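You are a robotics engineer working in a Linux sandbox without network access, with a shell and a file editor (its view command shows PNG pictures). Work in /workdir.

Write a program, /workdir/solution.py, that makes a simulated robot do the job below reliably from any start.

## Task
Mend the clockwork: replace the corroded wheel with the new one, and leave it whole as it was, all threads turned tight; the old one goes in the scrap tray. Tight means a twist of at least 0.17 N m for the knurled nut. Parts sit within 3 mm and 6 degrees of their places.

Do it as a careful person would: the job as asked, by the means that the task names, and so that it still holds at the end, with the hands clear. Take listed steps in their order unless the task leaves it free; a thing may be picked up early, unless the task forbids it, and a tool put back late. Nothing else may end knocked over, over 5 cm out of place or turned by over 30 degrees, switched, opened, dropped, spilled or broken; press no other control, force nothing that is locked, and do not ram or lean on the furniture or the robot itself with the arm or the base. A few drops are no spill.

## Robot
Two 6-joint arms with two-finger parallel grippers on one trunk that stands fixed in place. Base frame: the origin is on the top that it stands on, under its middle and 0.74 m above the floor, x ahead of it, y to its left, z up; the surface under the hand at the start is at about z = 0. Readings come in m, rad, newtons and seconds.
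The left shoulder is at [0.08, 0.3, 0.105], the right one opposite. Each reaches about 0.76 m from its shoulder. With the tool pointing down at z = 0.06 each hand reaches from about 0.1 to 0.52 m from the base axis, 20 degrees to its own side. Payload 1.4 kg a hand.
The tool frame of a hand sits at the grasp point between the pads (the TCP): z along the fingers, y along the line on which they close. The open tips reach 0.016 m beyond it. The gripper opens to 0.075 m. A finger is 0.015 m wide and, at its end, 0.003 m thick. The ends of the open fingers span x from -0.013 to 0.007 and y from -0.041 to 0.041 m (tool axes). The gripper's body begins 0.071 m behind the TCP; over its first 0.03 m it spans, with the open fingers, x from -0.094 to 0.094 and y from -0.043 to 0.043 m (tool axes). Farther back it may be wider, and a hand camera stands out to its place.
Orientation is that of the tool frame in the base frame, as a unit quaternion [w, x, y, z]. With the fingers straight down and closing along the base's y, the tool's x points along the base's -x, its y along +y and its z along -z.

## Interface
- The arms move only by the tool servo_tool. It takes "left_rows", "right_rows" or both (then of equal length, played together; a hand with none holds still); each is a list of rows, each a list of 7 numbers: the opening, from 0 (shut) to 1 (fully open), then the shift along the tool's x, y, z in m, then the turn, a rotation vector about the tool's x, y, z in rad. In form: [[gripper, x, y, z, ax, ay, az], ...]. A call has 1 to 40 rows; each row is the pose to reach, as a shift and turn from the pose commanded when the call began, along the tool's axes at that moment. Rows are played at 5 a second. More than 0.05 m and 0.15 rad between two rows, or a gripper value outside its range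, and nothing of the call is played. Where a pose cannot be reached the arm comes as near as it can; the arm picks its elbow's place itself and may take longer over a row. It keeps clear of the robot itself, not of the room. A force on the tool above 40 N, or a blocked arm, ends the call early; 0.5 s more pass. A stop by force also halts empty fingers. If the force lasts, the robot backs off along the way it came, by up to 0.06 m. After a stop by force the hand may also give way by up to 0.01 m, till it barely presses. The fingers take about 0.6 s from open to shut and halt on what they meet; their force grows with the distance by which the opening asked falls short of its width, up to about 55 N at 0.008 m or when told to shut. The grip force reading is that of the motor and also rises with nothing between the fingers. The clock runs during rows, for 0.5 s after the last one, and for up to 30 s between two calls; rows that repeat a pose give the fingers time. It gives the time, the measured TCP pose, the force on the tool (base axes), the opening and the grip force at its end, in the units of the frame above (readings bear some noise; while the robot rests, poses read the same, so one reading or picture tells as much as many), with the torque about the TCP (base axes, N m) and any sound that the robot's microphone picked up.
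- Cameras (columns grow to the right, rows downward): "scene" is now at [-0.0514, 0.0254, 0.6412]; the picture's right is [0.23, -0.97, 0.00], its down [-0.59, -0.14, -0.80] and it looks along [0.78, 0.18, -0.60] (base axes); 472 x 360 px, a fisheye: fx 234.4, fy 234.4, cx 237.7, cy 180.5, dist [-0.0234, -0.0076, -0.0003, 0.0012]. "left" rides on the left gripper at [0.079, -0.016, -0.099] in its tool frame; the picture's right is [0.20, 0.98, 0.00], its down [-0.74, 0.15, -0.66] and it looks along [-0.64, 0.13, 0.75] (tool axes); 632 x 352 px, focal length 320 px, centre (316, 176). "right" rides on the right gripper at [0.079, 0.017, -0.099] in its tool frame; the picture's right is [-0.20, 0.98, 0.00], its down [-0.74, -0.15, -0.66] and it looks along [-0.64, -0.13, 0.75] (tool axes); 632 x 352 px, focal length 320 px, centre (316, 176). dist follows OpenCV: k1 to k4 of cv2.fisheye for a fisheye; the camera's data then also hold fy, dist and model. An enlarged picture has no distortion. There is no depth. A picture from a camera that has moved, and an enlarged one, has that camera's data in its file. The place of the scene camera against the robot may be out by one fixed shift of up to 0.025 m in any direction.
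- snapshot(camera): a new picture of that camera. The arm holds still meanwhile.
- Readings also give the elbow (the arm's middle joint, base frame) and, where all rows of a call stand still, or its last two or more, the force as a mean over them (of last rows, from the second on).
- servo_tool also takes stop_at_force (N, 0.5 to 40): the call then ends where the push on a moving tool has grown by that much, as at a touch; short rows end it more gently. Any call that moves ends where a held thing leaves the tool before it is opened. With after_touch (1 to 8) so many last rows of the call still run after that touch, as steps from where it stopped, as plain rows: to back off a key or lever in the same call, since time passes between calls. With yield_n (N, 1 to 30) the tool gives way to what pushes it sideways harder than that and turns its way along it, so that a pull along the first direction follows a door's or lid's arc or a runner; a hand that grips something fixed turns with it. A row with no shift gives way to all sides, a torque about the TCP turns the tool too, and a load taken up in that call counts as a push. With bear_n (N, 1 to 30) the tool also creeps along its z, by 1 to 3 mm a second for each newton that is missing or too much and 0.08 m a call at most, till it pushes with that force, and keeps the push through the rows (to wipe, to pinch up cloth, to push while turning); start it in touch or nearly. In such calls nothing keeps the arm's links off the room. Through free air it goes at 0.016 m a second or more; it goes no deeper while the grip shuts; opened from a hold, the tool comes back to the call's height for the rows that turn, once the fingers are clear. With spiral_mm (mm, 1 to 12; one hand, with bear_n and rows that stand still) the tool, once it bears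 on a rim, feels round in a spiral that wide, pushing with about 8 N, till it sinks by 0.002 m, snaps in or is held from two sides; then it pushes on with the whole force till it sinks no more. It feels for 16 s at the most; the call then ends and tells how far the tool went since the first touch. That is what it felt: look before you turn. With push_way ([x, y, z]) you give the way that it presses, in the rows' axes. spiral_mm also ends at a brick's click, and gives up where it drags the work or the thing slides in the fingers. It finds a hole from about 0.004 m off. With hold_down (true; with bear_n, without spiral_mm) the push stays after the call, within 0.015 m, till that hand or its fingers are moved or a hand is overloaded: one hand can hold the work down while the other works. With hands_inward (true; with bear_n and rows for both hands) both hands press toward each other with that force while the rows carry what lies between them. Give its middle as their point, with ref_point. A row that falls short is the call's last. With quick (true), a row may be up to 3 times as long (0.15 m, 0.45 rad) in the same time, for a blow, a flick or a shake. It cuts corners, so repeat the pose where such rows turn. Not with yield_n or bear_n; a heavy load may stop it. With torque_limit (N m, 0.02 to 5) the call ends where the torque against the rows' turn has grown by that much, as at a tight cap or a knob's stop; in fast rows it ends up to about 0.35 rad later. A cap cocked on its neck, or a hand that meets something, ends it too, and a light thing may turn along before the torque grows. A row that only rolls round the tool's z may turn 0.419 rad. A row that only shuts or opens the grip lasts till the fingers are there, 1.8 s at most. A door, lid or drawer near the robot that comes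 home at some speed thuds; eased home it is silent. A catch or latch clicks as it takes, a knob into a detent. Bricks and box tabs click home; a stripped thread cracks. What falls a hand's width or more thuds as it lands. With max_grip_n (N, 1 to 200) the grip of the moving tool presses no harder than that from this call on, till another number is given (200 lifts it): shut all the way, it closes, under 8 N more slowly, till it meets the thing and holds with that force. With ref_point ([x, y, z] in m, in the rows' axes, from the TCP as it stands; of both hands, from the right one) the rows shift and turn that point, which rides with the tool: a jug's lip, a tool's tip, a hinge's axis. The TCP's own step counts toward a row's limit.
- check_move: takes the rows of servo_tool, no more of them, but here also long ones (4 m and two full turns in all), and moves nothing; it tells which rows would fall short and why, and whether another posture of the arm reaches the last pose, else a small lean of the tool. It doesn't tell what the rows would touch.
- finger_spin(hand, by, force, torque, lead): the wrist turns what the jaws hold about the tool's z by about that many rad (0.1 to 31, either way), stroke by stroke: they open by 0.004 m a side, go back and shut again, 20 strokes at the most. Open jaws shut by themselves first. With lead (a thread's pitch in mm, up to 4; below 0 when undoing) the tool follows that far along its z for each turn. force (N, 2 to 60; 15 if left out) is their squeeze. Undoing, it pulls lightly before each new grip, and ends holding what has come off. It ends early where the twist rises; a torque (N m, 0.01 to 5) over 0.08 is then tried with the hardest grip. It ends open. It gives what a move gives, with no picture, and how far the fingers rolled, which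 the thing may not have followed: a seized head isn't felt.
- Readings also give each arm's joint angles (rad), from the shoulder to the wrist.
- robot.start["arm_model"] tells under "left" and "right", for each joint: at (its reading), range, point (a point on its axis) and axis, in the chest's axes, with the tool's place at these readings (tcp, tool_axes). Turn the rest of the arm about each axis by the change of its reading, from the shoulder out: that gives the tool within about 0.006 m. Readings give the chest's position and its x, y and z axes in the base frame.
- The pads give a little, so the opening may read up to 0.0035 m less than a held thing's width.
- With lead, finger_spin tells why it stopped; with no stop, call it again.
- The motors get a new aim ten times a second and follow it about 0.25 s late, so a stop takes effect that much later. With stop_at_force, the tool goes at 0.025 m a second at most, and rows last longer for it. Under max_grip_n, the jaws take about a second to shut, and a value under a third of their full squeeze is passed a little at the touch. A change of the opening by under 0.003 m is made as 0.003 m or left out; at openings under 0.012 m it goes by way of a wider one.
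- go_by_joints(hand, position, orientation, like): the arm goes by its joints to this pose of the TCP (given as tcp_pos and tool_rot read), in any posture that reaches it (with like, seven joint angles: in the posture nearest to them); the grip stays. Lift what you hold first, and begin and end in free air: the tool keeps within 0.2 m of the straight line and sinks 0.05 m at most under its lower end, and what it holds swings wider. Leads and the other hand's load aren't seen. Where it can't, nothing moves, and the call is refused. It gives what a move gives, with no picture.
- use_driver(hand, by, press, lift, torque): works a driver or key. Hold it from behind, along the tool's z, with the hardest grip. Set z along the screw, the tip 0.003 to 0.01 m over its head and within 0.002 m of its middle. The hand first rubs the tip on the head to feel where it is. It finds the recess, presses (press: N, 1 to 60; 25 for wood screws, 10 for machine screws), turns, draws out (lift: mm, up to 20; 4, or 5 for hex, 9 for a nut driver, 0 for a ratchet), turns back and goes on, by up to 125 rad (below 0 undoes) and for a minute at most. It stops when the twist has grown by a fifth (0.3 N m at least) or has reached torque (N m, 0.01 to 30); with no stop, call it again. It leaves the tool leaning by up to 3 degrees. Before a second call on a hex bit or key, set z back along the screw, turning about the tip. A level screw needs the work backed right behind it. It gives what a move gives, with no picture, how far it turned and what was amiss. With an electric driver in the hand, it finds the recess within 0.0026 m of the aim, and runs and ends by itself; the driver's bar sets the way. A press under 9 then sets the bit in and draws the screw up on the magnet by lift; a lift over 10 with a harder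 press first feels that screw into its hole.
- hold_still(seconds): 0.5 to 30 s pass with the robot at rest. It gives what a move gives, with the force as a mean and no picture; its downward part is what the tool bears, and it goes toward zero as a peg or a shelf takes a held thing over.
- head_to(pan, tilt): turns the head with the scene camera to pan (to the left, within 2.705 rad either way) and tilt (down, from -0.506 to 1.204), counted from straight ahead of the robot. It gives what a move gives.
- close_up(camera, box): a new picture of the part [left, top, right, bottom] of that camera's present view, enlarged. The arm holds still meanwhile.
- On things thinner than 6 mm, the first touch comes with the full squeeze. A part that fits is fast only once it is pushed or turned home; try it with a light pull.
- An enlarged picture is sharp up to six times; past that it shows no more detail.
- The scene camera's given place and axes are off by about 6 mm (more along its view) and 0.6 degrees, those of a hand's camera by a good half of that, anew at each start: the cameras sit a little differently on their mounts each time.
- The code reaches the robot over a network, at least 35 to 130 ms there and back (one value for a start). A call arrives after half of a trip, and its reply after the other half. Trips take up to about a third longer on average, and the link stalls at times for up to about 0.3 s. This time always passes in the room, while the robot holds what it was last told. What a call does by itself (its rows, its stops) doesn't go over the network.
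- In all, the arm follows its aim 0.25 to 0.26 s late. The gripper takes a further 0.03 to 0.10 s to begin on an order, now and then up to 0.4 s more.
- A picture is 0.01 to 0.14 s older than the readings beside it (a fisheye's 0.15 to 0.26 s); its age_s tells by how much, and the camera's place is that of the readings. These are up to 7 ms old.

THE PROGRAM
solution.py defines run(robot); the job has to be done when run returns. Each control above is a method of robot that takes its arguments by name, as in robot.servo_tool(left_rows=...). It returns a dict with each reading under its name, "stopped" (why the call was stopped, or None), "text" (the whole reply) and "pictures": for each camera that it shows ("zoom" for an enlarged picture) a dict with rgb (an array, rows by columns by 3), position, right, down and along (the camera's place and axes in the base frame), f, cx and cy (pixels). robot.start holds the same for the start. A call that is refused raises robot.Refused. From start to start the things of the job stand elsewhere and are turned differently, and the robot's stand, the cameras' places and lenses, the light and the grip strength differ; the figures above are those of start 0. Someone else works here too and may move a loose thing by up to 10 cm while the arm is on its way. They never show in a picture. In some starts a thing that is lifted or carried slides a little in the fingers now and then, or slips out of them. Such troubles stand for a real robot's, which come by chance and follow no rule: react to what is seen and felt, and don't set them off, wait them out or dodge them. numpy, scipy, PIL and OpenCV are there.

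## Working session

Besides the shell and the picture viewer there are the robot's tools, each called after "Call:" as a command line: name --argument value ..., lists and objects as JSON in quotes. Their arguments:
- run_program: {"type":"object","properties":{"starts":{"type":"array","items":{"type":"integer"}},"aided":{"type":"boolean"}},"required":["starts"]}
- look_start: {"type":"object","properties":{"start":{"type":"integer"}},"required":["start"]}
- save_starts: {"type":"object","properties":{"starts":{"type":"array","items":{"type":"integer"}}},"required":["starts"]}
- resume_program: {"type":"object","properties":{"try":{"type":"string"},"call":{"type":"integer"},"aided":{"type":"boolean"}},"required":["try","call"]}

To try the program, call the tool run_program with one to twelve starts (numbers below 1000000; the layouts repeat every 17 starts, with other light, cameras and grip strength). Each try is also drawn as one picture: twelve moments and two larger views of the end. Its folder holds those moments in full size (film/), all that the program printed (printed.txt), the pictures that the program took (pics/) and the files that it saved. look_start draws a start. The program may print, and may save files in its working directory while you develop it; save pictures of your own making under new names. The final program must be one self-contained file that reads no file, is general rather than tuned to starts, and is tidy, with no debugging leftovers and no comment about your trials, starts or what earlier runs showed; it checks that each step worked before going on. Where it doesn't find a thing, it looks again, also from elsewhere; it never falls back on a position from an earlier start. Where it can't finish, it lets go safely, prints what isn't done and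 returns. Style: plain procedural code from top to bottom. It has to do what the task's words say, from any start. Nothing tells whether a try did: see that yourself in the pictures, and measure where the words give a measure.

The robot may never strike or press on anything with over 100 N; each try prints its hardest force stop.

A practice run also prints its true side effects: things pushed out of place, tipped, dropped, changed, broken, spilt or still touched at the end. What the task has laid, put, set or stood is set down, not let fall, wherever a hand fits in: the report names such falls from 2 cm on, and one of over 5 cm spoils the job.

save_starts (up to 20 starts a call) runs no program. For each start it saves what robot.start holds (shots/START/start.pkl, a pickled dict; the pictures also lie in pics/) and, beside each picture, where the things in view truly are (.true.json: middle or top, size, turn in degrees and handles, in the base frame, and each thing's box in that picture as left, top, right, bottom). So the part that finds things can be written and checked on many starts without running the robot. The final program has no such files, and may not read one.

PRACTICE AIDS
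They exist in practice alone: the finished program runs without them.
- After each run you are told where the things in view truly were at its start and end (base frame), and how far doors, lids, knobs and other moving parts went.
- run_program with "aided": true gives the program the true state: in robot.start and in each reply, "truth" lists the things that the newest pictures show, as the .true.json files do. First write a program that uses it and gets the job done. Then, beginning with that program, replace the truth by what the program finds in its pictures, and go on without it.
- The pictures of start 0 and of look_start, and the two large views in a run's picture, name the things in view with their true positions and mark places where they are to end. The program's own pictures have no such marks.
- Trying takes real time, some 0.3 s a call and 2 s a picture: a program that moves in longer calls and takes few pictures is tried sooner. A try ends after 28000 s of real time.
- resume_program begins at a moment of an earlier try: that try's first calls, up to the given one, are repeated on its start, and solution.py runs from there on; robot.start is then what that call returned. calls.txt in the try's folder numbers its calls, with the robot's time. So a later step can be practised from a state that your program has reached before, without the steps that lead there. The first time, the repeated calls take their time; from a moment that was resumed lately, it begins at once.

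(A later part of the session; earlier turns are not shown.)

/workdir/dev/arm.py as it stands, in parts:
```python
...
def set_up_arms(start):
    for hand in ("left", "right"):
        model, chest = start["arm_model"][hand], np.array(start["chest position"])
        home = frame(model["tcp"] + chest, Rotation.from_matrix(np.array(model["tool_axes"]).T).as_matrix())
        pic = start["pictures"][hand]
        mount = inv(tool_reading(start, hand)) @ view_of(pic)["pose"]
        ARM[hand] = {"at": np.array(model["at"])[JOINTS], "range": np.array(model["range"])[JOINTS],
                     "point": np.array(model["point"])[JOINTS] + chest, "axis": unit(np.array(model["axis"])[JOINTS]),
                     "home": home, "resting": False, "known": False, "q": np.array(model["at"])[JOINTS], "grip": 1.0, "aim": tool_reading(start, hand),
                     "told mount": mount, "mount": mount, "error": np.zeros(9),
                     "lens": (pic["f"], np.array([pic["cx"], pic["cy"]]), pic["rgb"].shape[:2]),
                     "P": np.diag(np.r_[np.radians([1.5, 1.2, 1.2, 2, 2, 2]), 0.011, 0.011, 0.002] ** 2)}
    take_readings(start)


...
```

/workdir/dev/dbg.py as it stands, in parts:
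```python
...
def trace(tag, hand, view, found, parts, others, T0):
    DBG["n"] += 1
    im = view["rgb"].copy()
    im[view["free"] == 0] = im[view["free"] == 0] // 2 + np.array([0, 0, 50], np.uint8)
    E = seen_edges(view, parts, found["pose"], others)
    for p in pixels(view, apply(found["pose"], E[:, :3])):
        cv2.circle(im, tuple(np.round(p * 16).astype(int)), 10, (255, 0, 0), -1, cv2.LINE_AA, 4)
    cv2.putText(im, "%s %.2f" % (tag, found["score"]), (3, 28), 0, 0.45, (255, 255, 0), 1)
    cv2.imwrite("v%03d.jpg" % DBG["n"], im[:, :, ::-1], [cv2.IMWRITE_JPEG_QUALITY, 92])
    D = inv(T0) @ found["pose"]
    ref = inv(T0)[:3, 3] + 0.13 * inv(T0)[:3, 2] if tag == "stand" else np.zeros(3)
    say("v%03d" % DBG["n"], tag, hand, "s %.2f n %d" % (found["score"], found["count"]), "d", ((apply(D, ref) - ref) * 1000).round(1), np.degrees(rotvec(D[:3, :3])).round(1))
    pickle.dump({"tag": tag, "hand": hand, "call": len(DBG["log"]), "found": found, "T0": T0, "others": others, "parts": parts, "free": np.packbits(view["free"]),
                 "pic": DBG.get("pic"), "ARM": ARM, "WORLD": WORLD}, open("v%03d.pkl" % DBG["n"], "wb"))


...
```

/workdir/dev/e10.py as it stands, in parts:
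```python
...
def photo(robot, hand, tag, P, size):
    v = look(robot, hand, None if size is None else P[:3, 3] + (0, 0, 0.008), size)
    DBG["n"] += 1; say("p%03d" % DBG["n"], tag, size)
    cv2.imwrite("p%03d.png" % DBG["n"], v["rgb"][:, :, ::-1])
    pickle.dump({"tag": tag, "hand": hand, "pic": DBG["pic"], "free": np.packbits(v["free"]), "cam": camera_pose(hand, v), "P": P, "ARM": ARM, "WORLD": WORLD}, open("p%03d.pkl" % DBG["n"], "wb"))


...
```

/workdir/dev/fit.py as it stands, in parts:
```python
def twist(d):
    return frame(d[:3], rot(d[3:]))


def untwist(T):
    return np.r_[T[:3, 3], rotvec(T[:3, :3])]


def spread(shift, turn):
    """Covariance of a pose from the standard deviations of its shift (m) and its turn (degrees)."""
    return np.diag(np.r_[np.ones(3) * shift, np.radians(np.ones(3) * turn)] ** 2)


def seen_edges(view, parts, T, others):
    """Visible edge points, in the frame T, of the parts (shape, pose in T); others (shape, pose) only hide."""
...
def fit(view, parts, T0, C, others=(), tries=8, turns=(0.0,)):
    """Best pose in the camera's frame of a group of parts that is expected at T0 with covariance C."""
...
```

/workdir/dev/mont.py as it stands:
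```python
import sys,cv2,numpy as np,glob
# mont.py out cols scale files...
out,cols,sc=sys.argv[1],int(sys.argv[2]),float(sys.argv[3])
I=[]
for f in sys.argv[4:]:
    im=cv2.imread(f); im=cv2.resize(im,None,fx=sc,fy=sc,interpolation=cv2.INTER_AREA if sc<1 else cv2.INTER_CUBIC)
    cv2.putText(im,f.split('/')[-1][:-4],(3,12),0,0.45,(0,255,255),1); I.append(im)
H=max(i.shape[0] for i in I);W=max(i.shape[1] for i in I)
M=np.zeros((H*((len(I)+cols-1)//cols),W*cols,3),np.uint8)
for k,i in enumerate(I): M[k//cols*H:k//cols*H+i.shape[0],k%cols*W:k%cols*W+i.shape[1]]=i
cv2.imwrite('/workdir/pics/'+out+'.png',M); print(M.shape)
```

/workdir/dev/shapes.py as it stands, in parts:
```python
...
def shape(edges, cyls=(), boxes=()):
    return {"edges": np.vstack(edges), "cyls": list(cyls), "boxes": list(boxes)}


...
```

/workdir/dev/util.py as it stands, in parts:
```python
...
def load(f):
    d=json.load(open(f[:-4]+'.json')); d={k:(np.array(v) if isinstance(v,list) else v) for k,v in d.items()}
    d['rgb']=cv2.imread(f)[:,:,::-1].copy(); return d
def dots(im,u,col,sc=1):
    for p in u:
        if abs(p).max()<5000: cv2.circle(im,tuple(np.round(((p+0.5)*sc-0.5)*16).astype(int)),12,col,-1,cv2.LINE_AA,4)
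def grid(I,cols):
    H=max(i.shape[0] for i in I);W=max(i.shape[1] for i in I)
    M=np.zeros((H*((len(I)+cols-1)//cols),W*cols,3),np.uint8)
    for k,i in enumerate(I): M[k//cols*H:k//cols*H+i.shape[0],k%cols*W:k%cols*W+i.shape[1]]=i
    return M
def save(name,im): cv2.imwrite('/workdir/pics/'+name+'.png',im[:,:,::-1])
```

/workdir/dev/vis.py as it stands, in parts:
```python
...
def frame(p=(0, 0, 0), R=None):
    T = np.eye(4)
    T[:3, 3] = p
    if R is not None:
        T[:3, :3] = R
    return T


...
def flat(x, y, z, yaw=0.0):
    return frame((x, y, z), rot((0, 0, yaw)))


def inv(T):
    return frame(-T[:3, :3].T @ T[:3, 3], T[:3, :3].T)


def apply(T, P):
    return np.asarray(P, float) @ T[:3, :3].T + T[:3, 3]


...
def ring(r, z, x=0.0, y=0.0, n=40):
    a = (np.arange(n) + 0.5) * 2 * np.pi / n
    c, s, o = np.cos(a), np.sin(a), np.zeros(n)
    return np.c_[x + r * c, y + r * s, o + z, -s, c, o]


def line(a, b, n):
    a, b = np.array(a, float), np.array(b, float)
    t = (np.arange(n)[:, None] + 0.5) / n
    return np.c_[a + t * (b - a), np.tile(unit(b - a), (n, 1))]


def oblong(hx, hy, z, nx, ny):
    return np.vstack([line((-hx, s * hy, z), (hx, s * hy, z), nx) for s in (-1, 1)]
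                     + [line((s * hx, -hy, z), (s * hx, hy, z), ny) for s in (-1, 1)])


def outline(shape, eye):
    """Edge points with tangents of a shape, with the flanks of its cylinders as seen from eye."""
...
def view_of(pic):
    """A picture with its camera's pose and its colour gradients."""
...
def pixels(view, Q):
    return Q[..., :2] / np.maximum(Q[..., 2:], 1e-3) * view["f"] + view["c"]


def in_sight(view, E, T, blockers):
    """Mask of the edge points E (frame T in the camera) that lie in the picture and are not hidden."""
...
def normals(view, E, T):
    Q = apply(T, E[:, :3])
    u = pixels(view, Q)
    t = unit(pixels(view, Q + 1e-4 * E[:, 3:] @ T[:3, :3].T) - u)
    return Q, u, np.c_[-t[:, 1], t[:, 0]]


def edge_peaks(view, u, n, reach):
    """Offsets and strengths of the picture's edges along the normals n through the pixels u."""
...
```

View /workdir/runs/014_start24/film.png

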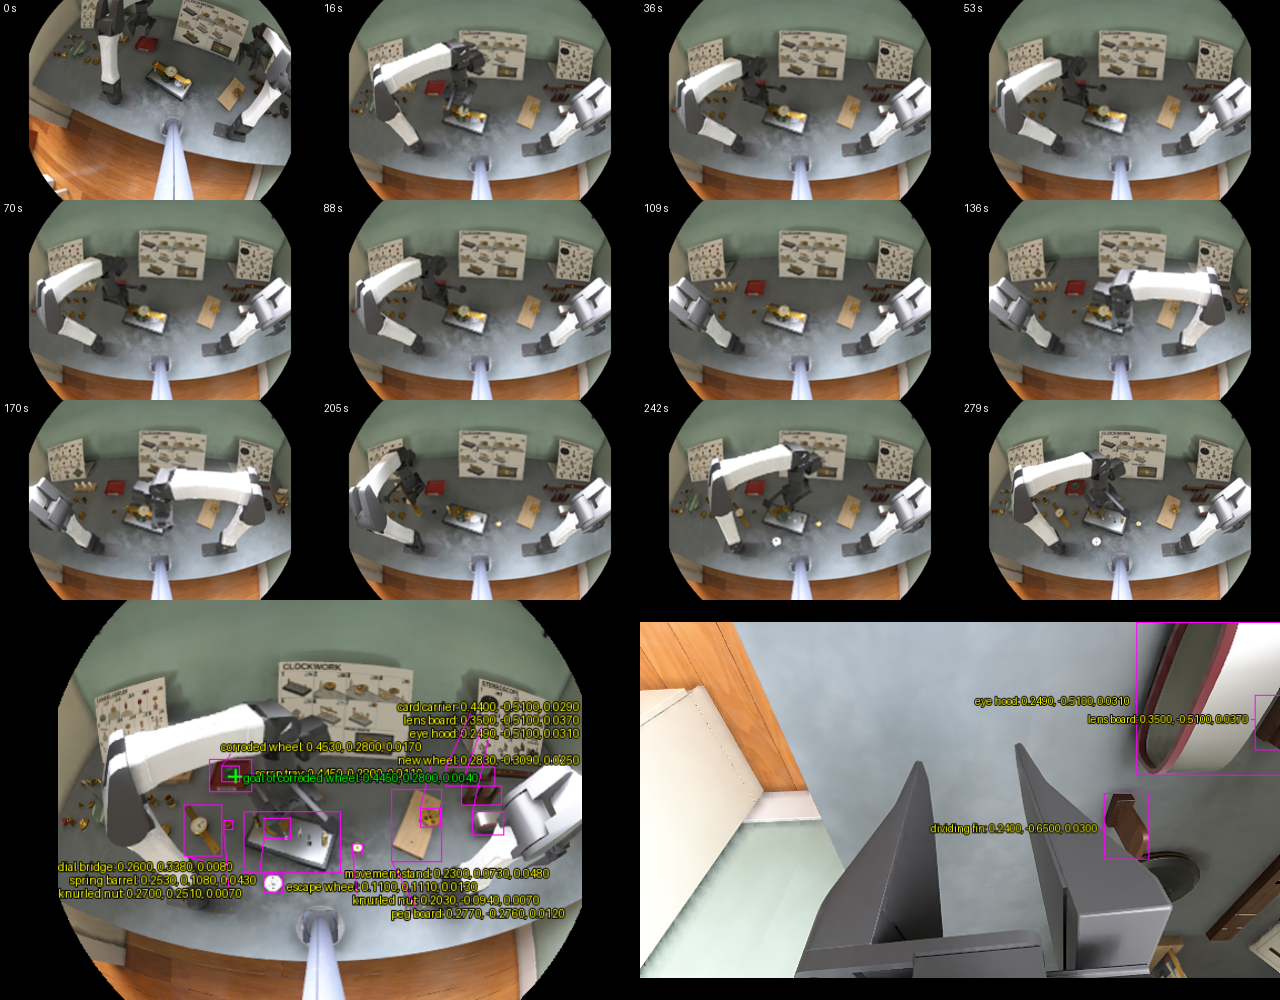

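```bash
cd /workdir; grep "\] p0" runs/014_start24/trace.txt | cut -d' ' -f3- | tr '\n' ';'; cd runs/014_start24; python3 ../../dev/mont.py m 3 0.8 p025.png p027.png p029.png p031.png p034.png p036.png p038.png p040.png p043.png p047.png p052.png p057.png
```

```text
p004 held nut 1 0.03;p005 held nut 1 None;p006 parked nut 1 0.03;p007 parked nut 1 None;p011 held nut 2 0.03;p012 held nut 2 None;p013 parked nut 2 0.03;p014 parked nut 2 None;p016 over bridge 0.07;p018 at bridge 0.06;p020 held bridge 0.06;p021 held bridge None;p022 parked bridge 0.0648;p023 parked bridge None;p025 over escape 0.07;p027 at escape 0.06;p029 held escape 0.06;p030 held escape None;p031 parked escape 0.0504;p032 parked escape None;p034 over third 0.07;p036 at third 0.06;p038 held third 0.06;p039 held third None;p040 parked third 0.0624;p041 parked third None;p043 over old 0.07;p045 at old 0.06;p047 held old 0.06;p048 held old None;p049 parked old 0.072;p050 parked old None;p052 arbors 0.09;p054 arbors 0.09;p056 arbors 0.09;p057 arbor 0.03;(1128, 1518, 3)
```

View /workdir/pics/m.png

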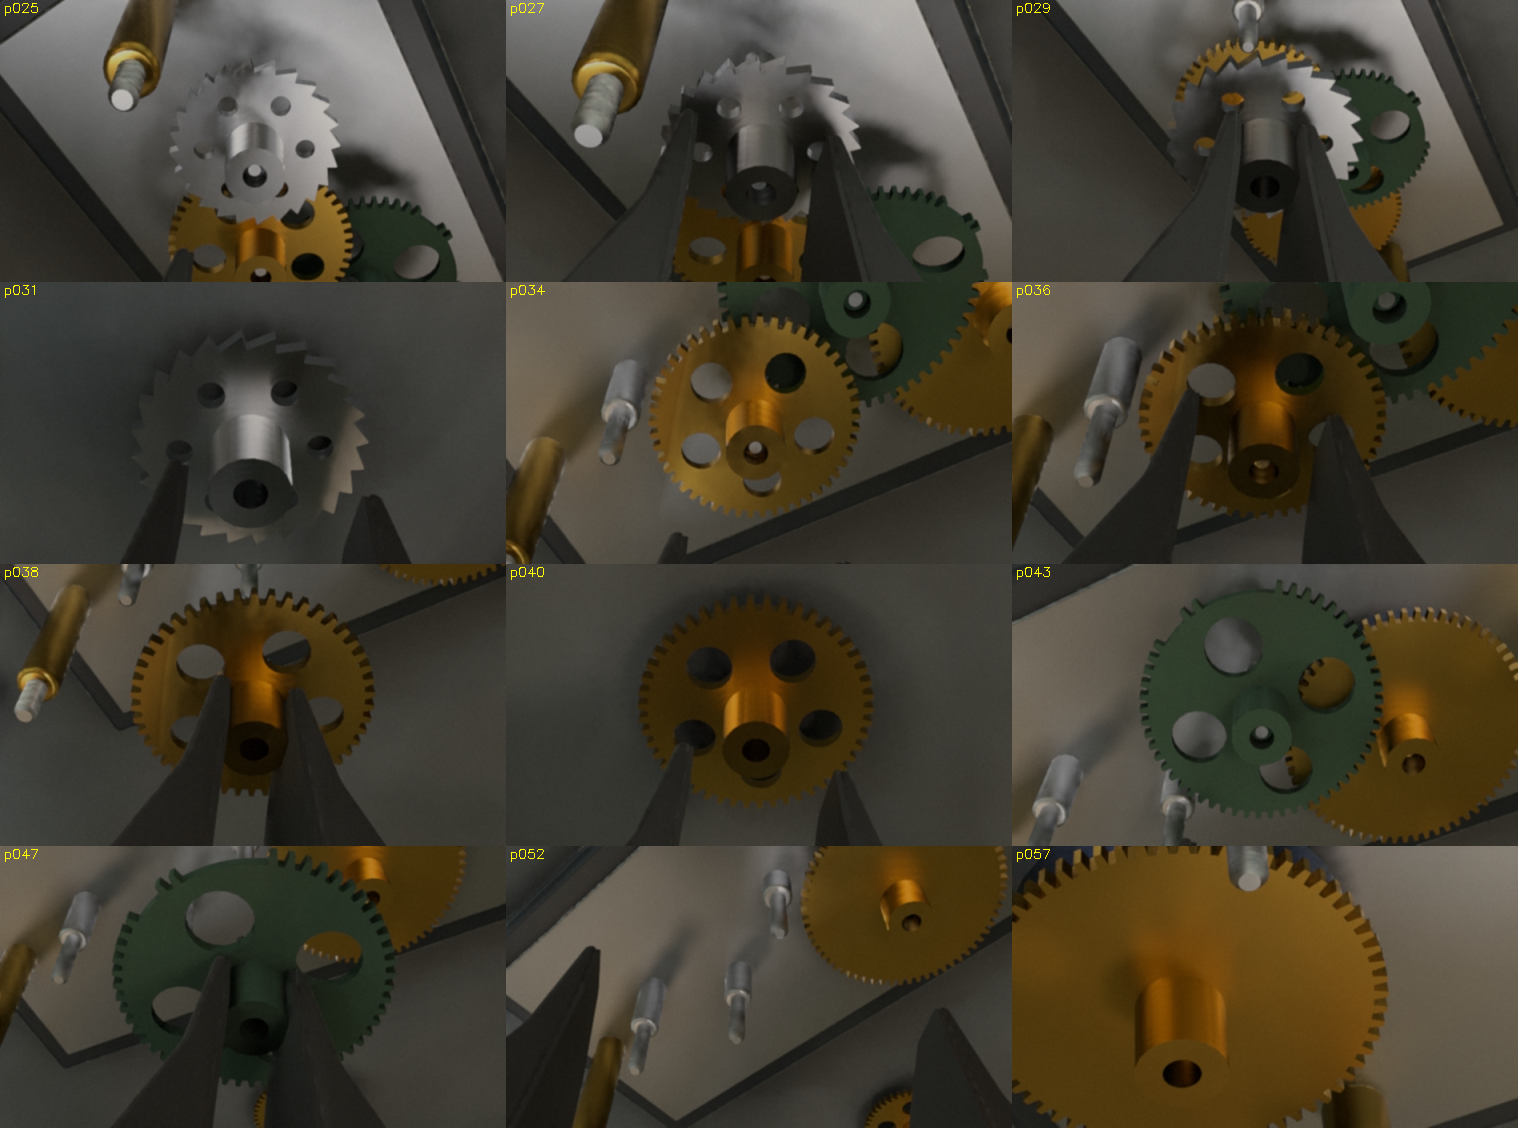

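```bash
cd /workdir/dev
cat > ph.py <<'E'
import pickle,json,glob,time,sys
exec(''.join(open('/workdir/dev/'+f).read() for f in 'vis.py fit.py shapes.py arm.py scene.py plan.py'.split()))
from util import load,grid,save,dots
np.set_printoptions(precision=4,suppress=True,linewidth=170)
def photo(n,run='014_start24'):
    d=pickle.load(open(f'/workdir/runs/{run}/p{n:03d}.pkl','rb')); pic=dict(d['pic']); pic['rgb']=cv2.imread(f'/workdir/runs/{run}/p{n:03d}.png')[:,:,::-1].copy()
    v=view_of(pic); v['free']=np.unpackbits(d['free'])[:v['free'].size].reshape(v['free'].shape); d['v']=v; return d
def bright(im): return np.clip(255*(im/max(np.percentile(im,99),1))**0.7,0,255).astype(np.uint8)
def rect(v,T,z,R=0.036,n=360):
    g=np.linspace(-R,R,n); P=np.dstack([*np.meshgrid(g,-g),np.full((n,n),z)])
    u=pixels(v,apply(T,P)).astype(np.float32); return cv2.remap(v['rgb'],u[...,0],u[...,1],cv2.INTER_CUBIC)
E
python3 - <<'E'
exec(open('/workdir/dev/ph.py').read())
I=[]
for n in (25,34,43):
    d=photo(n); im=bright(rect(d['v'],inv(d['cam'])@d['P'],0.011,0.035,500))
    for k in range(-3,4):
        for j in range(-3,4): cv2.circle(im,(int(249.5+k*500/7),int(249.5+j*500/7)),1,(255,0,0),-1)
    I.append(im)
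for n in (4,6,57):
    d=photo(n); I.append(bright(d['v']['rgb'][:,66:566]))
save('m',grid(I,3))
E
```

```text
(no output)
```

View /workdir/pics/m.png

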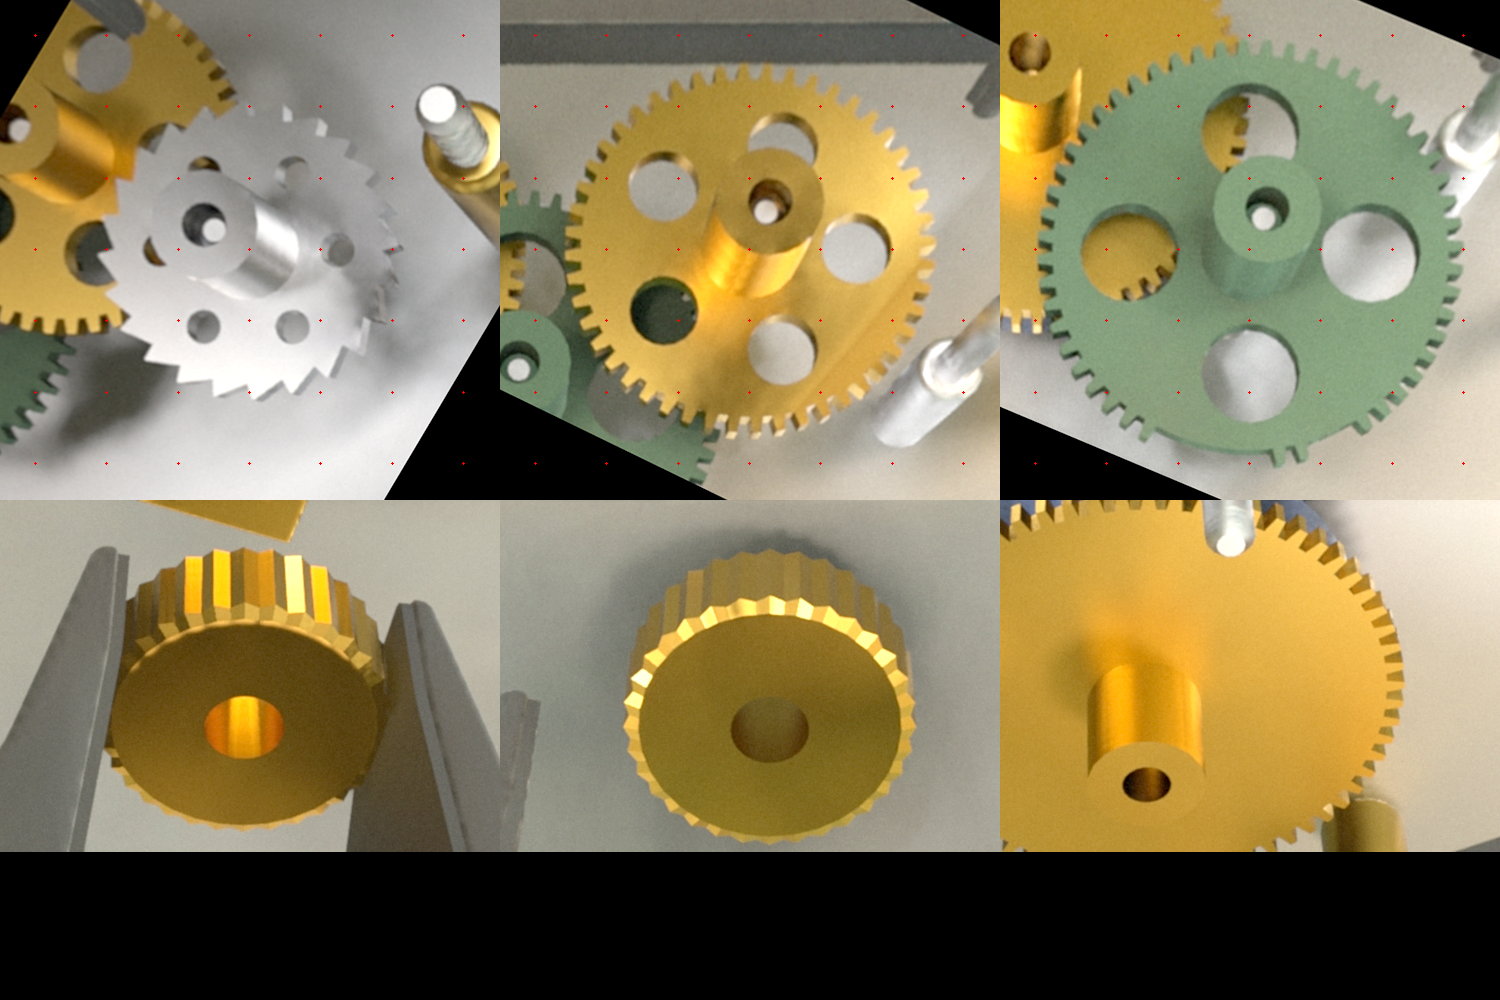

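```bash
cd /workdir/dev; python3 - <<'E'
exec(open('/workdir/dev/ph.py').read())
I=[]
for n,R in ((25,.021),(34,.026),(43,.03)):
    d=photo(n); T=inv(d['cam'])@d['P']; v=d['v']
    a=np.arange(1440)*2*np.pi/1440; r=np.linspace(R+.002,R-.005,105)
    P=np.dstack([r[:,None]*np.cos(a),r[:,None]*np.sin(a),np.full((105,1440),.011)])
    u=pixels(v,apply(T,P)).astype(np.float32); im=cv2.remap(v['rgb'],u[...,0],u[...,1],cv2.INTER_CUBIC)
    s=np.log(im[35:55].astype(float)+20).mean(0); F=np.abs(np.fft.rfft(s,axis=0)).sum(1); F[:15]=0; print(n,np.argsort(-F)[:4])
    im=bright(im); im[::15,::60]=(255,0,0); I.append(im)
save('m',grid(I,1))
E
```

```text
25 [24 25 23 26]
34 [47 48 46 50]
43 [ 55  56  54 112]
```

View /workdir/pics/m.png

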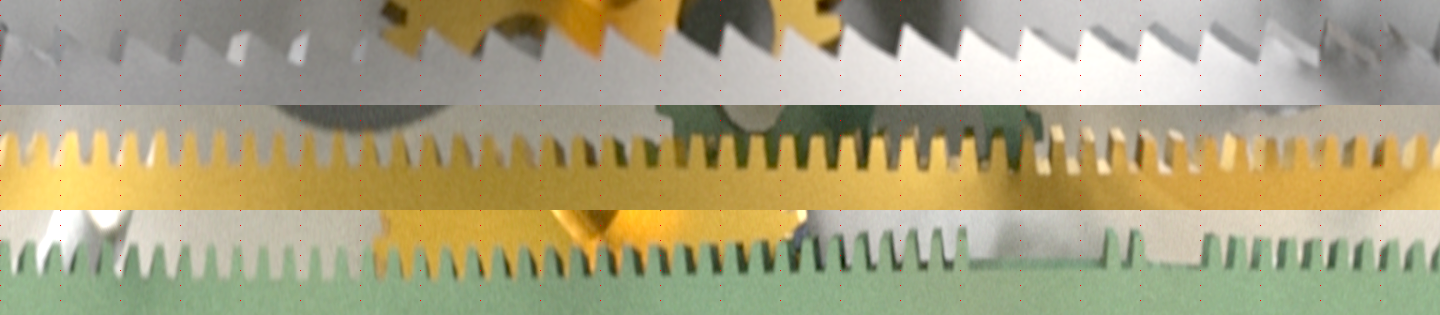

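```bash
cd /workdir/dev; cat > ba3.py <<'E'
exec(open('/workdir/dev/ph.py').read())
import os
TH=dict(bx=-.040,by=.012,bz=.032,ox=-.009,oy=-.012,oz=.039,tx=.023,ty=.0065,tz=.046,ex=.0534,ey=-.009,ez=.053,
 zd=.011,hub=.0065,bore=.00275,oR=.017,orr=.0068,tR=.0148,tr=.0047,eR=.0125,er=.0023,depth=.0022,dR=0.0,bR=.032,bzd=.0355,btop=.057,bhub=.0065,
 pin=.0024,tip=.0015,pinl=.022,sh=.0042,shz=0.0,px=.088,pr=.0059,sr=.00205,sz=.0962,hx=.0996,hy=.0495,Bx=.11,By=.0599,Bz=.0217,dial=.0253,dz=.0155,barx=.0997,bary=.0117,nr=.011,nb=.0032,saw0=.12,saw1=.95)
def teeth(R,n,z,t,saw=False):
    E=[]
    for k in range(n):
        def at(f,r): a=(k+f)*2*np.pi/n; return r*np.cos(a),r*np.sin(a),z
        if saw: E.append(line(at(t['saw0'],R),at(t['saw1'],R-t['depth']),2))
        else: E+=[line(at(.15,R),at(.45,R),1),line(at(.6,R-t['depth']),at(1,R-t['depth']),1)]
    return E
def wh(R,n,m,HR,hr,t,saw=False):
    z=t['zd']
    return shape(teeth(R+t['dR'],n,z,t,saw)+[ring(hr,z,HR*np.cos(k*2*np.pi/m),HR*np.sin(k*2*np.pi/m),16) for k in range(m)]+[ring(t['hub'],.025,n=24),ring(t['bore'],.025,n=12)],
        [(0,0,R-.0012,z-.003,z,0),(0,0,t['hub'],z,.025,6)])
def model(t,names):
    pins=[(t[k+'x'],t[k+'y'],t[k+'z']) for k in 'ote']
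    st=shape([oblong(t['hx'],t['hy'],.0267,60,30),oblong(t['Bx'],t['By'],t['Bz'],30,16)]+[ring(t['sr'],t['sz'],s*t['px'],n=12) for s in (-1,1)]
       +[ring(t['tip'],z+t['pinl'],x,y,10) for x,y,z in pins]+[ring(t['sh'],z+t['shz'],x,y,12) for x,y,z in pins],
       [(s*t['px'],0,t['pr'],.027,.082,16) for s in (-1,1)]+[(x,y,t['pin'],z,z+t['pinl']-.002,8) for x,y,z in pins]+[(x,y,t['sh'],.027,z+t['shz'],6) for x,y,z in pins])
    P=[(st,np.eye(4)),(shape([ring(t['bhub'],t['btop'],n=24),ring(t['bore'],t['btop'],n=12)],[(0,0,t['bR']-.001,.03,t['bzd'],0),(0,0,t['bhub'],t['bzd'],t['btop'],6)]),flat(t['bx'],t['by'],0))]
    for n in names:
        if n=='old': P.append((wh(.03,56,4,t['oR'],t['orr'],t),flat(t['ox'],t['oy'],t['oz'])))
        if n=='third': P.append((wh(.026,48,5,t['tR'],t['tr'],t),flat(t['tx'],t['ty'],t['tz'])))
        if n=='escape': P.append((wh(.021,24,6,t['eR'],t['er'],t,True),flat(t['ex'],t['ey'],t['ez'])))
        if n=='bridge': P.append((shape([oblong(t['barx'],t['bary'],.0028,50,8),ring(t['dial'],t['dz'],n=60)],[(0,0,.0269,.003,.014,4)],[(.0997,.0117,0,.0028)]),flat(0,0,.082)))
        if n[:3]=='nut': P.append((shape([ring(t['nb'],.013,n=16),ring(t['nr'],.013,n=36)],[(0,0,.012,0,.0105,0)]),flat(t['px']*(-1 if n[-1]=='1' else 1),0,.085)))
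    return P
def alledges(parts,T):
    eye=inv(T)[:3,3]; E=[]
    for part,B in parts:
        e=outline(part,apply(inv(B),eye)); E.append(np.c_[apply(B,e[:,:3]),e[:,3:]@B[:3,:3].T])
    return np.vstack(E)
G=[]
run='/workdir/runs/014_start24/'
for f in sorted(glob.glob(run+'v*.pkl')):
    d=pickle.load(open(f,'rb')); pic=dict(d['pic']); pic['rgb']=cv2.imread(run+'pics/%03d_%s.png'%(d['call'],d['hand']))[:,:,::-1].copy()
    v=view_of(pic); v['free']=np.unpackbits(d['free'])[:v['free'].size].reshape(v['free'].shape)
    g=dict(n=f[-8:-4],T=d['found']['pose'],names=list(d['WORLD']['fitted']),views=[(v,np.eye(4))],others=[(model(TH,[n])[-1][0],o[1]@frame((0,0,-.003 if n!='bridge' else 0))) for o,(n,_) in zip(d['others'],d['WORLD']['held'].values())])
    k=int(f[-7:-4])+1
    for kk in (k,k+1):
        if os.path.exists(run+'p%03d.pkl'%kk):
            p=photo(kk); D=inv(p['v']['pose'])@v['pose']
            if np.abs(D[:3,3]).max()<2e-4: g['views'].append((p['v'],D))
    G.append(g)
keys=list(TH); t0=dict(TH)
for it,blur in enumerate((3,2,2,1.5,1.2,1,1,.8)):
    n=len(keys); H=np.zeros((n+6*len(G),)*2); b=np.zeros(len(H)); sc=[]
    cache={}
    for gi,g in enumerate(G):
        key=tuple(g['names'])
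        if key not in cache: cache[key]=[model(TH,key)]+[model({**TH,k:TH[k]+(1e-5)},key) for k in keys]
        M=cache[key]; E=alledges(M[0],g['T']); dE=np.stack([(alledges(m,g['T'])[:,:3]-E[:,:3])/1e-5 for m in M[1:]],-1)
        for v,D in g['views']:
            T=D@g['T']; ok=in_sight(v,E,T,[(p,T@B,-.0003) for p,B in M[0]]+[(p,D@B,.0005) for p,B in g['others']]); e=E[ok]
            Q,u,nn=normals(v,e,T); bl=blur*(1 if v['f']<500 else 1.7); off,st=edge_peaks(v,u,nn,int(2.5*bl+2))
            w=st*np.exp(-.5*(off/bl)**2); tot=w.sum(1); y=(w*off).sum(1)/(tot+1e-9); W=tot/(tot+.3)/bl**2; sc.append(w.max(1).mean())
            gg=v['f']/Q[:,2:]*np.c_[nn,-(nn*Q[:,:2]).sum(1,keepdims=True)/Q[:,2:]]@T[:3,:3]
            J=np.c_[np.einsum('ij,ijk->ik',gg,dE[ok]),gg,np.cross(e[:,:3],gg)]; idx=np.r_[:n,n+6*gi:n+6*gi+6]
            H[np.ix_(idx,idx)]+=(J.T*W)@J; b[idx]+=(J.T*W)@y
    sig=np.array([.2 if k[:3]=='saw' else 2e-5 if k in('hx',) else .002 for k in keys]); H[:n,:n]+=np.diag(1/sig**2); b[:n]+=np.array([t0[k]-TH[k] for k in keys])/sig**2
    H[n:,n:]+=np.diag(np.tile([1/.002**2]*3+[1/.01**2]*3,len(G))); x=np.linalg.solve(H,b)
    for k,dx in zip(keys,x): TH[k]+=dx
    for gi,g in enumerate(G): g['T']=g['T']@twist(x[n+6*gi:n+6*gi+6])
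    print(it,np.mean(sc))
sd=np.sqrt(np.diag(np.linalg.inv(H)))
print(' '.join('%s=%.2f(%.2f)'%(k,TH[k]*1000,s*1000) for k,s in zip(keys,sd)))
I=[]
for g in G:
    for v,D in g['views'][1:]:
        im=bright(v['rgb']); T=D@g['T']; E=seen_edges(v,model(TH,g['names']),T,[]); dots(im,pixels(v,apply(T,E[:,:3])),(255,0,0)); I.append(im)
print(len(I)); save('m',grid([I[i] for i in (2,4,6,8,10,11)],2))
E
python3 ba3.py
```

```text
[ WARN:0@0.418] global loadsave.cpp:275 findDecoder imread_('/workdir/runs/014_start24/pics/014_left.png'): can't open/read file: check file path/integrity
Traceback (most recent call last):
  File "/workdir/dev/ba3.py", line 38, in <module>
    d=pickle.load(open(f,'rb')); pic=dict(d['pic']); pic['rgb']=cv2.imread(run+'pics/%03d_%s.png'%(d['call'],d['hand']))[:,:,::-1].copy()
                                                                ~~~~~~~~~~~~~~~~~~~~~~~~~~~~~~~~~~~~~~~~~~~~~~~~~~~~~~~~^^^^^^^^^^
TypeError: 'NoneType' object is not subscriptable
```

View /workdir/pics/m.png

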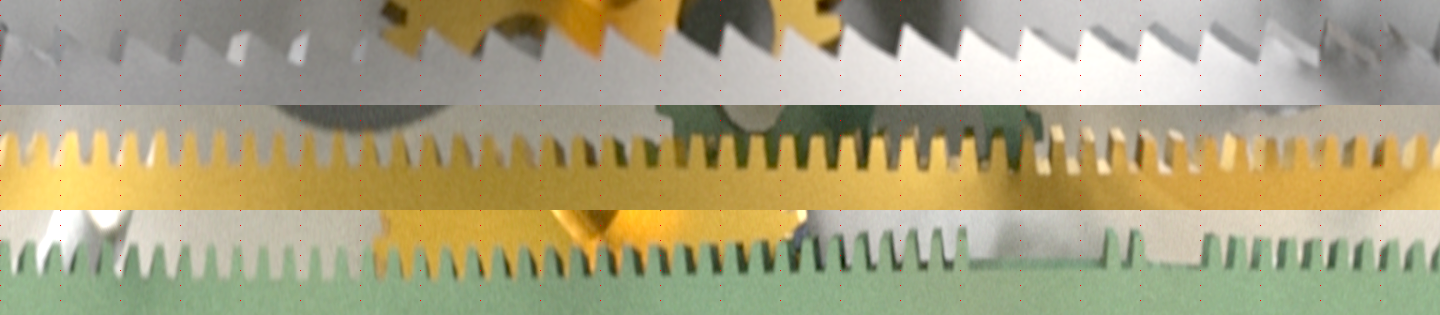

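```bash
cd /workdir/dev; ls ../runs/014_start24/pics | grep png | head -14 | tr '\n' ' '; ls ../runs/014_start24/pics | wc -l; sed -n 1,20p ../runs/014_start24/calls.txt | tr '\n' ';'
```

```text
000_left.png 000_right.png 000_scene.png 007_scene.png 008_zoom.png 009_zoom.png 010_zoom.png 011_zoom.png 012_zoom.png 013_zoom.png 016_left.png 019_left.png 021_left.png 053_zoom.png 134
1 1.3 s servo_tool;2 4.1 s servo_tool;3 4.9 s servo_tool;4 7.7 s servo_tool;5 9.0 s head_to;6 9.0 s snapshot;7 9.1 s close_up;8 9.2 s close_up;9 9.3 s close_up;10 9.5 s close_up;11 9.6 s close_up;12 9.7 s close_up;13 16.1 s servo_tool;14 16.1 s snapshot;15 22.3 s servo_tool;16 22.4 s snapshot;17 24.6 s servo_tool;18 24.7 s snapshot;19 30.2 s servo_tool;20 35.8 s servo_tool;
```

```bash
cd /workdir/dev; cat >> ph.py <<'E'
_J={}
def vtrace(f):
    d=pickle.load(open(f,'rb')); pic=dict(d['pic']); run=f[:f.rindex('/')]
    if 'png' in d: pic['rgb']=cv2.imdecode(d['png'],1)
    else:
        if run not in _J: _J[run]=[(j,json.load(open(j))) for j in sorted(glob.glob(run+'/pics/*.json')) if 'true' not in j]
        j=min(_J[run],key=lambda a:np.abs(np.array(a[1]['position'])-pic['position']).sum()+abs(a[1]['f']-pic['f']))[0]
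        pic['rgb']=cv2.imread(j[:-5]+'.png')[:,:,::-1].copy()
    v=view_of(pic); v['free']=np.unpackbits(d['free'])[:v['free'].size].reshape(v['free'].shape); d['v']=v; return d
E
sed -i 's/"pic": DBG.get("pic"), "ARM"/"png": cv2.imencode(".png", view["rgb"])[1], "pic": DBG.get("pic"), "ARM"/' dbg.py
python3 - <<'E'
s=open('ba3.py').read()
a=s.index("    d=pickle.load(open(f,'rb')); pic=dict"); b=s.index("    g=dict(n=")
s=s[:a]+"    d=vtrace(f); v=d['v']\n"+s[b:]
open('ba3.py','w').write(s)
E
python3 ba3.py
```

```text
0 0.769204971463889
1 0.7430127906646177
2 0.7482343853492871
3 0.7097233619187192
4 0.6797381774368191
5 0.653201976771452
6 0.6577862646777929
7 0.6165539931522611
bx=-39.89(0.05) by=11.98(0.08) bz=32.00(2.00) ox=-9.09(0.03) oy=-11.96(0.04) oz=38.69(0.09) tx=23.27(0.03) ty=6.21(0.04) tz=45.96(0.09) ex=52.96(0.03) ey=-9.24(0.03) ez=53.43(0.09) zd=10.57(0.06) hub=6.96(0.02) bore=2.63(0.03) oR=17.13(0.03) orr=6.63(0.02) tR=14.90(0.04) tr=4.75(0.03) eR=12.39(0.03) er=2.16(0.02) depth=1.37(0.04) dR=-0.02(0.03) bR=32.00(2.00) bzd=35.50(2.00) btop=57.05(0.13) bhub=6.88(0.03) pin=2.54(0.03) tip=1.03(0.07) pinl=22.54(0.16) sh=4.54(0.03) shz=-0.58(0.14) px=87.64(0.04) pr=5.62(0.02) sr=2.02(0.03) sz=96.27(0.06) hx=99.62(0.02) hy=49.76(0.02) Bx=109.88(0.06) By=59.68(0.04) Bz=21.37(0.07) dial=25.17(0.03) dz=15.93(0.06) barx=99.48(0.08) bary=11.88(0.03) nr=11.73(0.04) nb=3.28(0.05) saw0=232.31(21.68) saw1=709.61(30.64)
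3Traceback (most recent call last):
  File "/workdir/dev/ba3.py", line 72, in <module>
    print(len(I)); save('m',grid([I[i] for i in (2,4,6,8,10,11)],2))
                                  ~^^^
IndexError: list index out of range
```

View /workdir/pics/m.png

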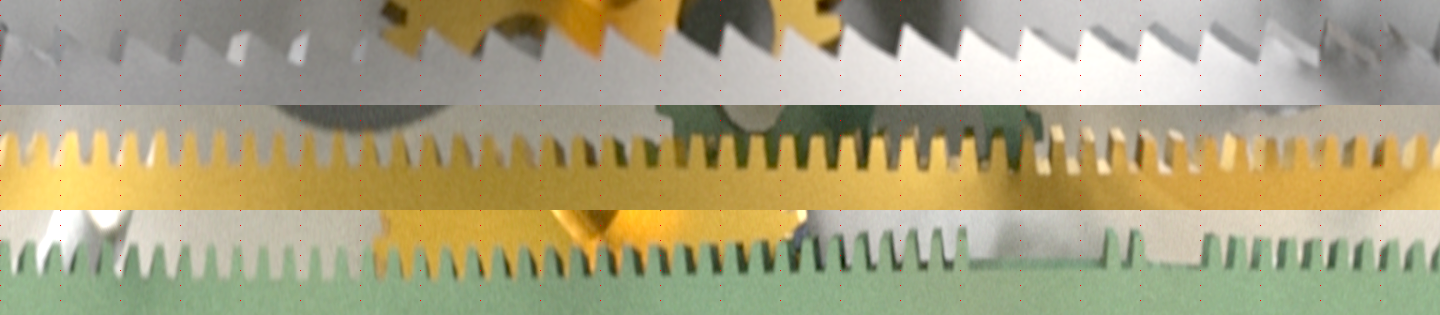

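```bash
cd /workdir/dev; python3 - <<'E'
s=open('ba3.py').read()
a=s.index("    k=int(f[-7:-4])+1"); b=s.index("keys=list(TH)")
s=s[:a]+'''    G.append(g)
for k in (16,18,25,27,34,36,43,45,52,54,56,57):
    p=photo(k); G.append(dict(n='p%d'%k,T=inv(p['cam'])@p['WORLD']['stand'],names=list(p['WORLD']['fitted']),views=[(p['v'],np.eye(4))],others=[]))
'''+s[b:]
s=s.replace("for v,D in g['views'][1:]:","for v,D in g['views'][:g['n'][0]=='p']:").replace("(2,4,6,8,10,11)","(2,4,6,8,9,10)").replace("(3,2,2,1.5,1.2,1,1,.8)","(2,2,1.5,1.2,1,1,.8,.8,.7,.7)")
s=s.replace("hub=.0065","hub=.007").replace("bhub=.0065","bhub=.007")
open('ba3.py','w').write(s)
E
python3 ba3.py | tail -3
```

```text
9 0.6218657192874303
bx=-39.84(0.04) by=11.92(0.06) bz=32.00(2.00) ox=-9.00(0.03) oy=-12.14(0.03) oz=39.03(0.07) tx=23.36(0.03) ty=6.23(0.03) tz=45.95(0.06) ex=53.01(0.03) ey=-9.26(0.02) ez=53.34(0.06) zd=10.90(0.04) hub=6.95(0.01) bore=2.75(0.02) oR=16.97(0.02) orr=6.78(0.02) tR=14.94(0.03) tr=4.86(0.02) eR=12.40(0.02) er=2.22(0.02) depth=2.08(0.02) dR=-0.09(0.02) bR=32.00(2.00) bzd=35.50(2.00) btop=57.08(0.09) bhub=6.91(0.02) pin=2.56(0.02) tip=1.44(0.03) pinl=21.81(0.09) sh=4.58(0.02) shz=-0.39(0.09) px=87.67(0.03) pr=5.65(0.01) sr=2.02(0.02) sz=96.31(0.05) hx=99.62(0.02) hy=49.74(0.02) Bx=109.86(0.05) By=59.64(0.03) Bz=21.47(0.06) dial=25.11(0.02) dz=16.11(0.05) barx=99.48(0.07) bary=11.89(0.02) nr=11.73(0.04) nb=3.29(0.05) saw0=233.25(16.01) saw1=994.87(28.81)
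12
```

View /workdir/pics/m.png

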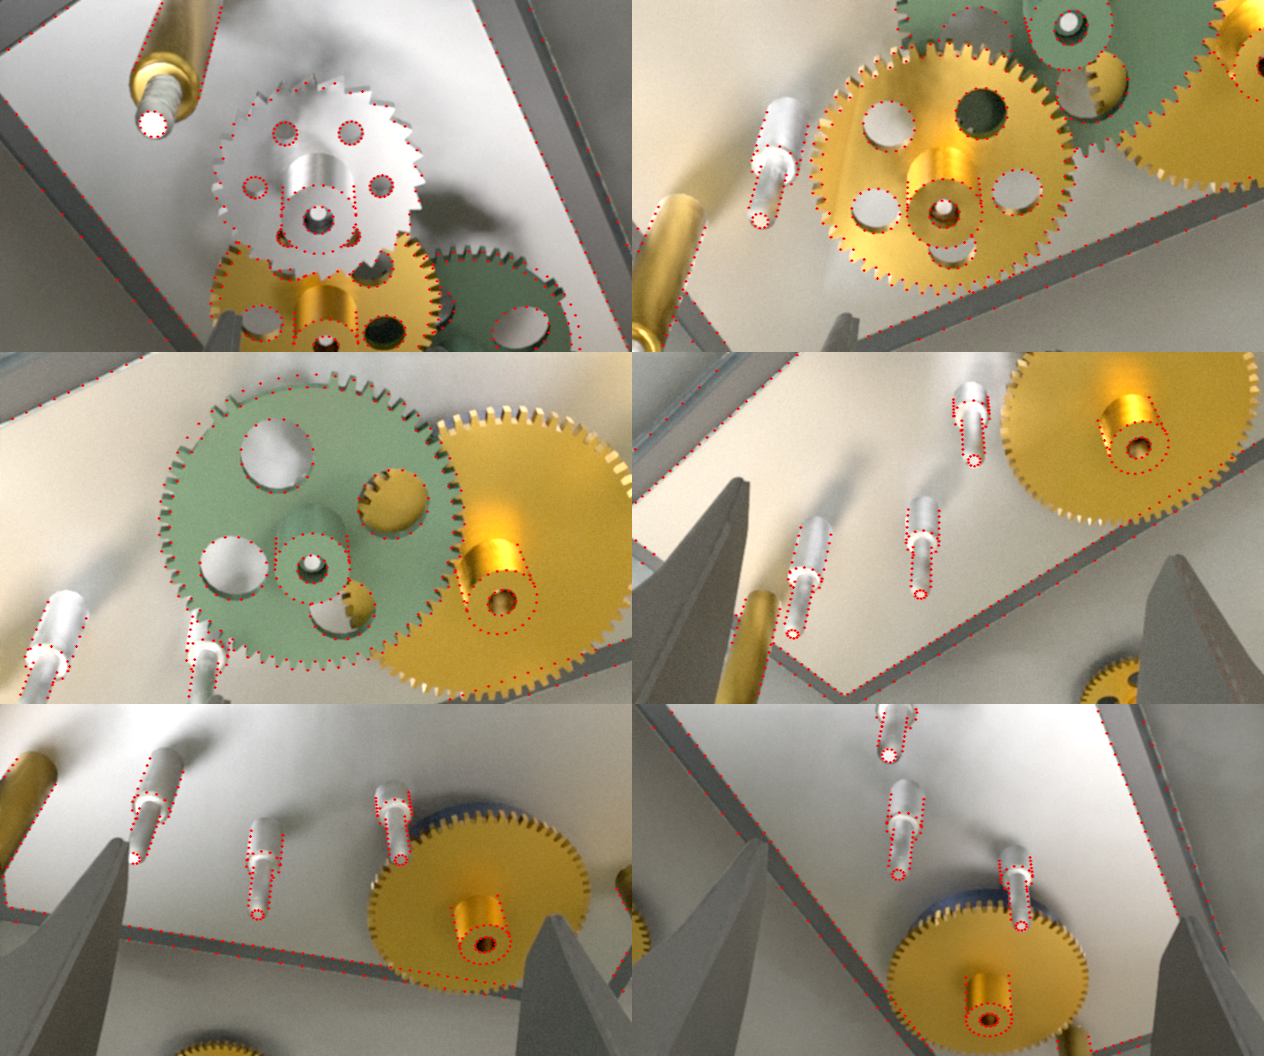

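```bash
cd /workdir/dev; python3 - <<'E'
s=open('ba3.py').read()
s=s.replace("k in('hx',)","k in('px','nr')").replace("bzd=.0355","bzd=.043").replace("nr=.011","nr=.011").replace("ex=.0534,ey=-.009","ex=.0532,ey=-.0093").replace("ty=.0065","ty=.0062").replace("tx=.023,","tx=.0234,").replace("dz=.0155","dz=.016").replace("pr=.0059","pr=.0056").replace("sh=.0042","sh=.0045")
open('ba3.py','w').write(s)
E
python3 ba3.py | tail -2; python3 - <<'E'
exec(open('/workdir/dev/ph.py').read())
I=[]
p=photo(56); T=inv(p['cam'])@p['WORLD']['stand']@flat(-.04,.012,0); v=p['v']
a=np.arange(1440)*2*np.pi/1440; r=np.linspace(.034,.027,105)
P=np.dstack([r[:,None]*np.cos(a),r[:,None]*np.sin(a),np.full((105,1440),.043)])
u=pixels(v,apply(T,P)).astype(np.float32); im=cv2.remap(v['rgb'],u[...,0],u[...,1],cv2.INTER_CUBIC)
s=np.log(im[35:55].astype(float)+20).mean(0); F=np.abs(np.fft.rfft(s,axis=0)).sum(1); F[:15]=0; print(np.argsort(-F)[:4])
for rr in (.0107,.011,.0113):
  for rb in (.0031,.0033):
    nut=shape([ring(rb,.013,n=20),ring(rr,.013,n=48)],[(0,0,.012,0,.012,0)])
    o=[]
    for k in (4,6,11,13):
        p=photo(k); T0=inv(p['cam'])@p['P']; f=fit(p['v'],[(nut,np.eye(4))],T0,spread(.002,1.5),tries=30)
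        o.append('%.2f %s'%(f['score'],(untwist(inv(T0)@f['pose'])*[1e3,1e3,1e3,57,57,57])[:5].round(1)))
        if rr==.011 and rb==.0033:
            im=bright(p['v']['rgb']); E=np.vstack([nut['edges'],ring(.012,.0012,n=60),ring(.012,.0118,n=60)]); dots(im,pixels(p['v'],apply(f['pose'],E[:,:3])),(255,0,0)); I.append(im[:,100:532])
    print(rr,rb,*o)
save('m',grid(I,4))
E
```

```text
bx=-39.97(0.04) by=11.96(0.06) bz=32.00(2.00) ox=-9.03(0.03) oy=-12.17(0.03) oz=38.98(0.07) tx=23.44(0.03) ty=6.25(0.03) tz=45.93(0.07) ex=53.19(0.02) ey=-9.29(0.02) ez=53.30(0.07) zd=10.88(0.04) hub=6.98(0.01) bore=2.76(0.02) oR=17.03(0.02) orr=6.81(0.02) tR=14.99(0.02) tr=4.88(0.02) eR=12.45(0.02) er=2.23(0.02) depth=2.08(0.02) dR=0.01(0.02) bR=32.00(2.00) bzd=43.00(2.00) btop=57.08(0.09) bhub=6.95(0.02) pin=2.57(0.02) tip=1.44(0.03) pinl=21.86(0.09) sh=4.60(0.02) shz=-0.42(0.09) px=87.99(0.02) pr=5.68(0.01) sr=2.03(0.02) sz=96.31(0.06) hx=99.93(0.04) hy=49.88(0.02) Bx=110.14(0.05) By=59.81(0.03) Bz=21.48(0.06) dial=25.21(0.02) dz=16.07(0.05) barx=99.85(0.07) bary=11.93(0.02) nr=11.05(0.02) nb=3.25(0.05) saw0=226.65(16.07) saw1=987.03(28.72)
12
[65 64 62 69]
0.0107 0.0031 0.69 [-1.  -0.6  1.6 -0.3  0.4] 0.85 [-0.2  1.6  2.7  0.6  0.1] 0.70 [-2.8  1.5  2.8 -0.2 -0. ] 0.67 [-1.5  1.4  3.2 -0.1  1.2]
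0.0107 0.0033 0.65 [-0.5 -0.5  1.  -0.2 -0.1] 0.83 [-0.1  1.7  2.5  0.6  0.1] 0.66 [-2.4  1.5  2.3  0.  -0.2] 0.61 [-1.5  1.5  3.2 -0.1  1. ]
0.011 0.0031 0.61 [ 0.7 -0.1 -0.7  1.1  0.5] 0.73 [ 1.7  2.1 -0.3  0.5  0.5] 0.60 [-1.1  1.2  0.5 -0.2  0.4] 0.68 [-0.6  0.1  0.3  0.4  1.5]
0.011 0.0033 0.85 [-0.  -0.3  0.2 -0.  -0.1] 0.94 [ 1.8  2.1 -0.5  0.5  0.4] 0.82 [-0.9  1.2  0.2 -0.1  0.3] 0.79 [-0.7  0.5  1.  -0.1 -0.5]
0.0113 0.0031 0.57 [ 1.3 -0.1 -1.7  0.1  2. ] 0.67 [ 3.6  2.5 -3.5  0.4  0.8] 0.51 [-0.2  0.6 -0.7 -1.4  0.9] 0.63 [ 0.4 -1.3 -2.7  0.9  1.7]
0.0113 0.0033 0.75 [ 1.3 -0.  -1.6 -0.1  0.6] 0.86 [ 3.6  2.5 -3.5  0.4  0.8] 0.75 [ 0.7  0.9 -2.  -0.2  0.8] 0.72 [ 0.3 -0.9 -2.   0.3 -0.3]
```

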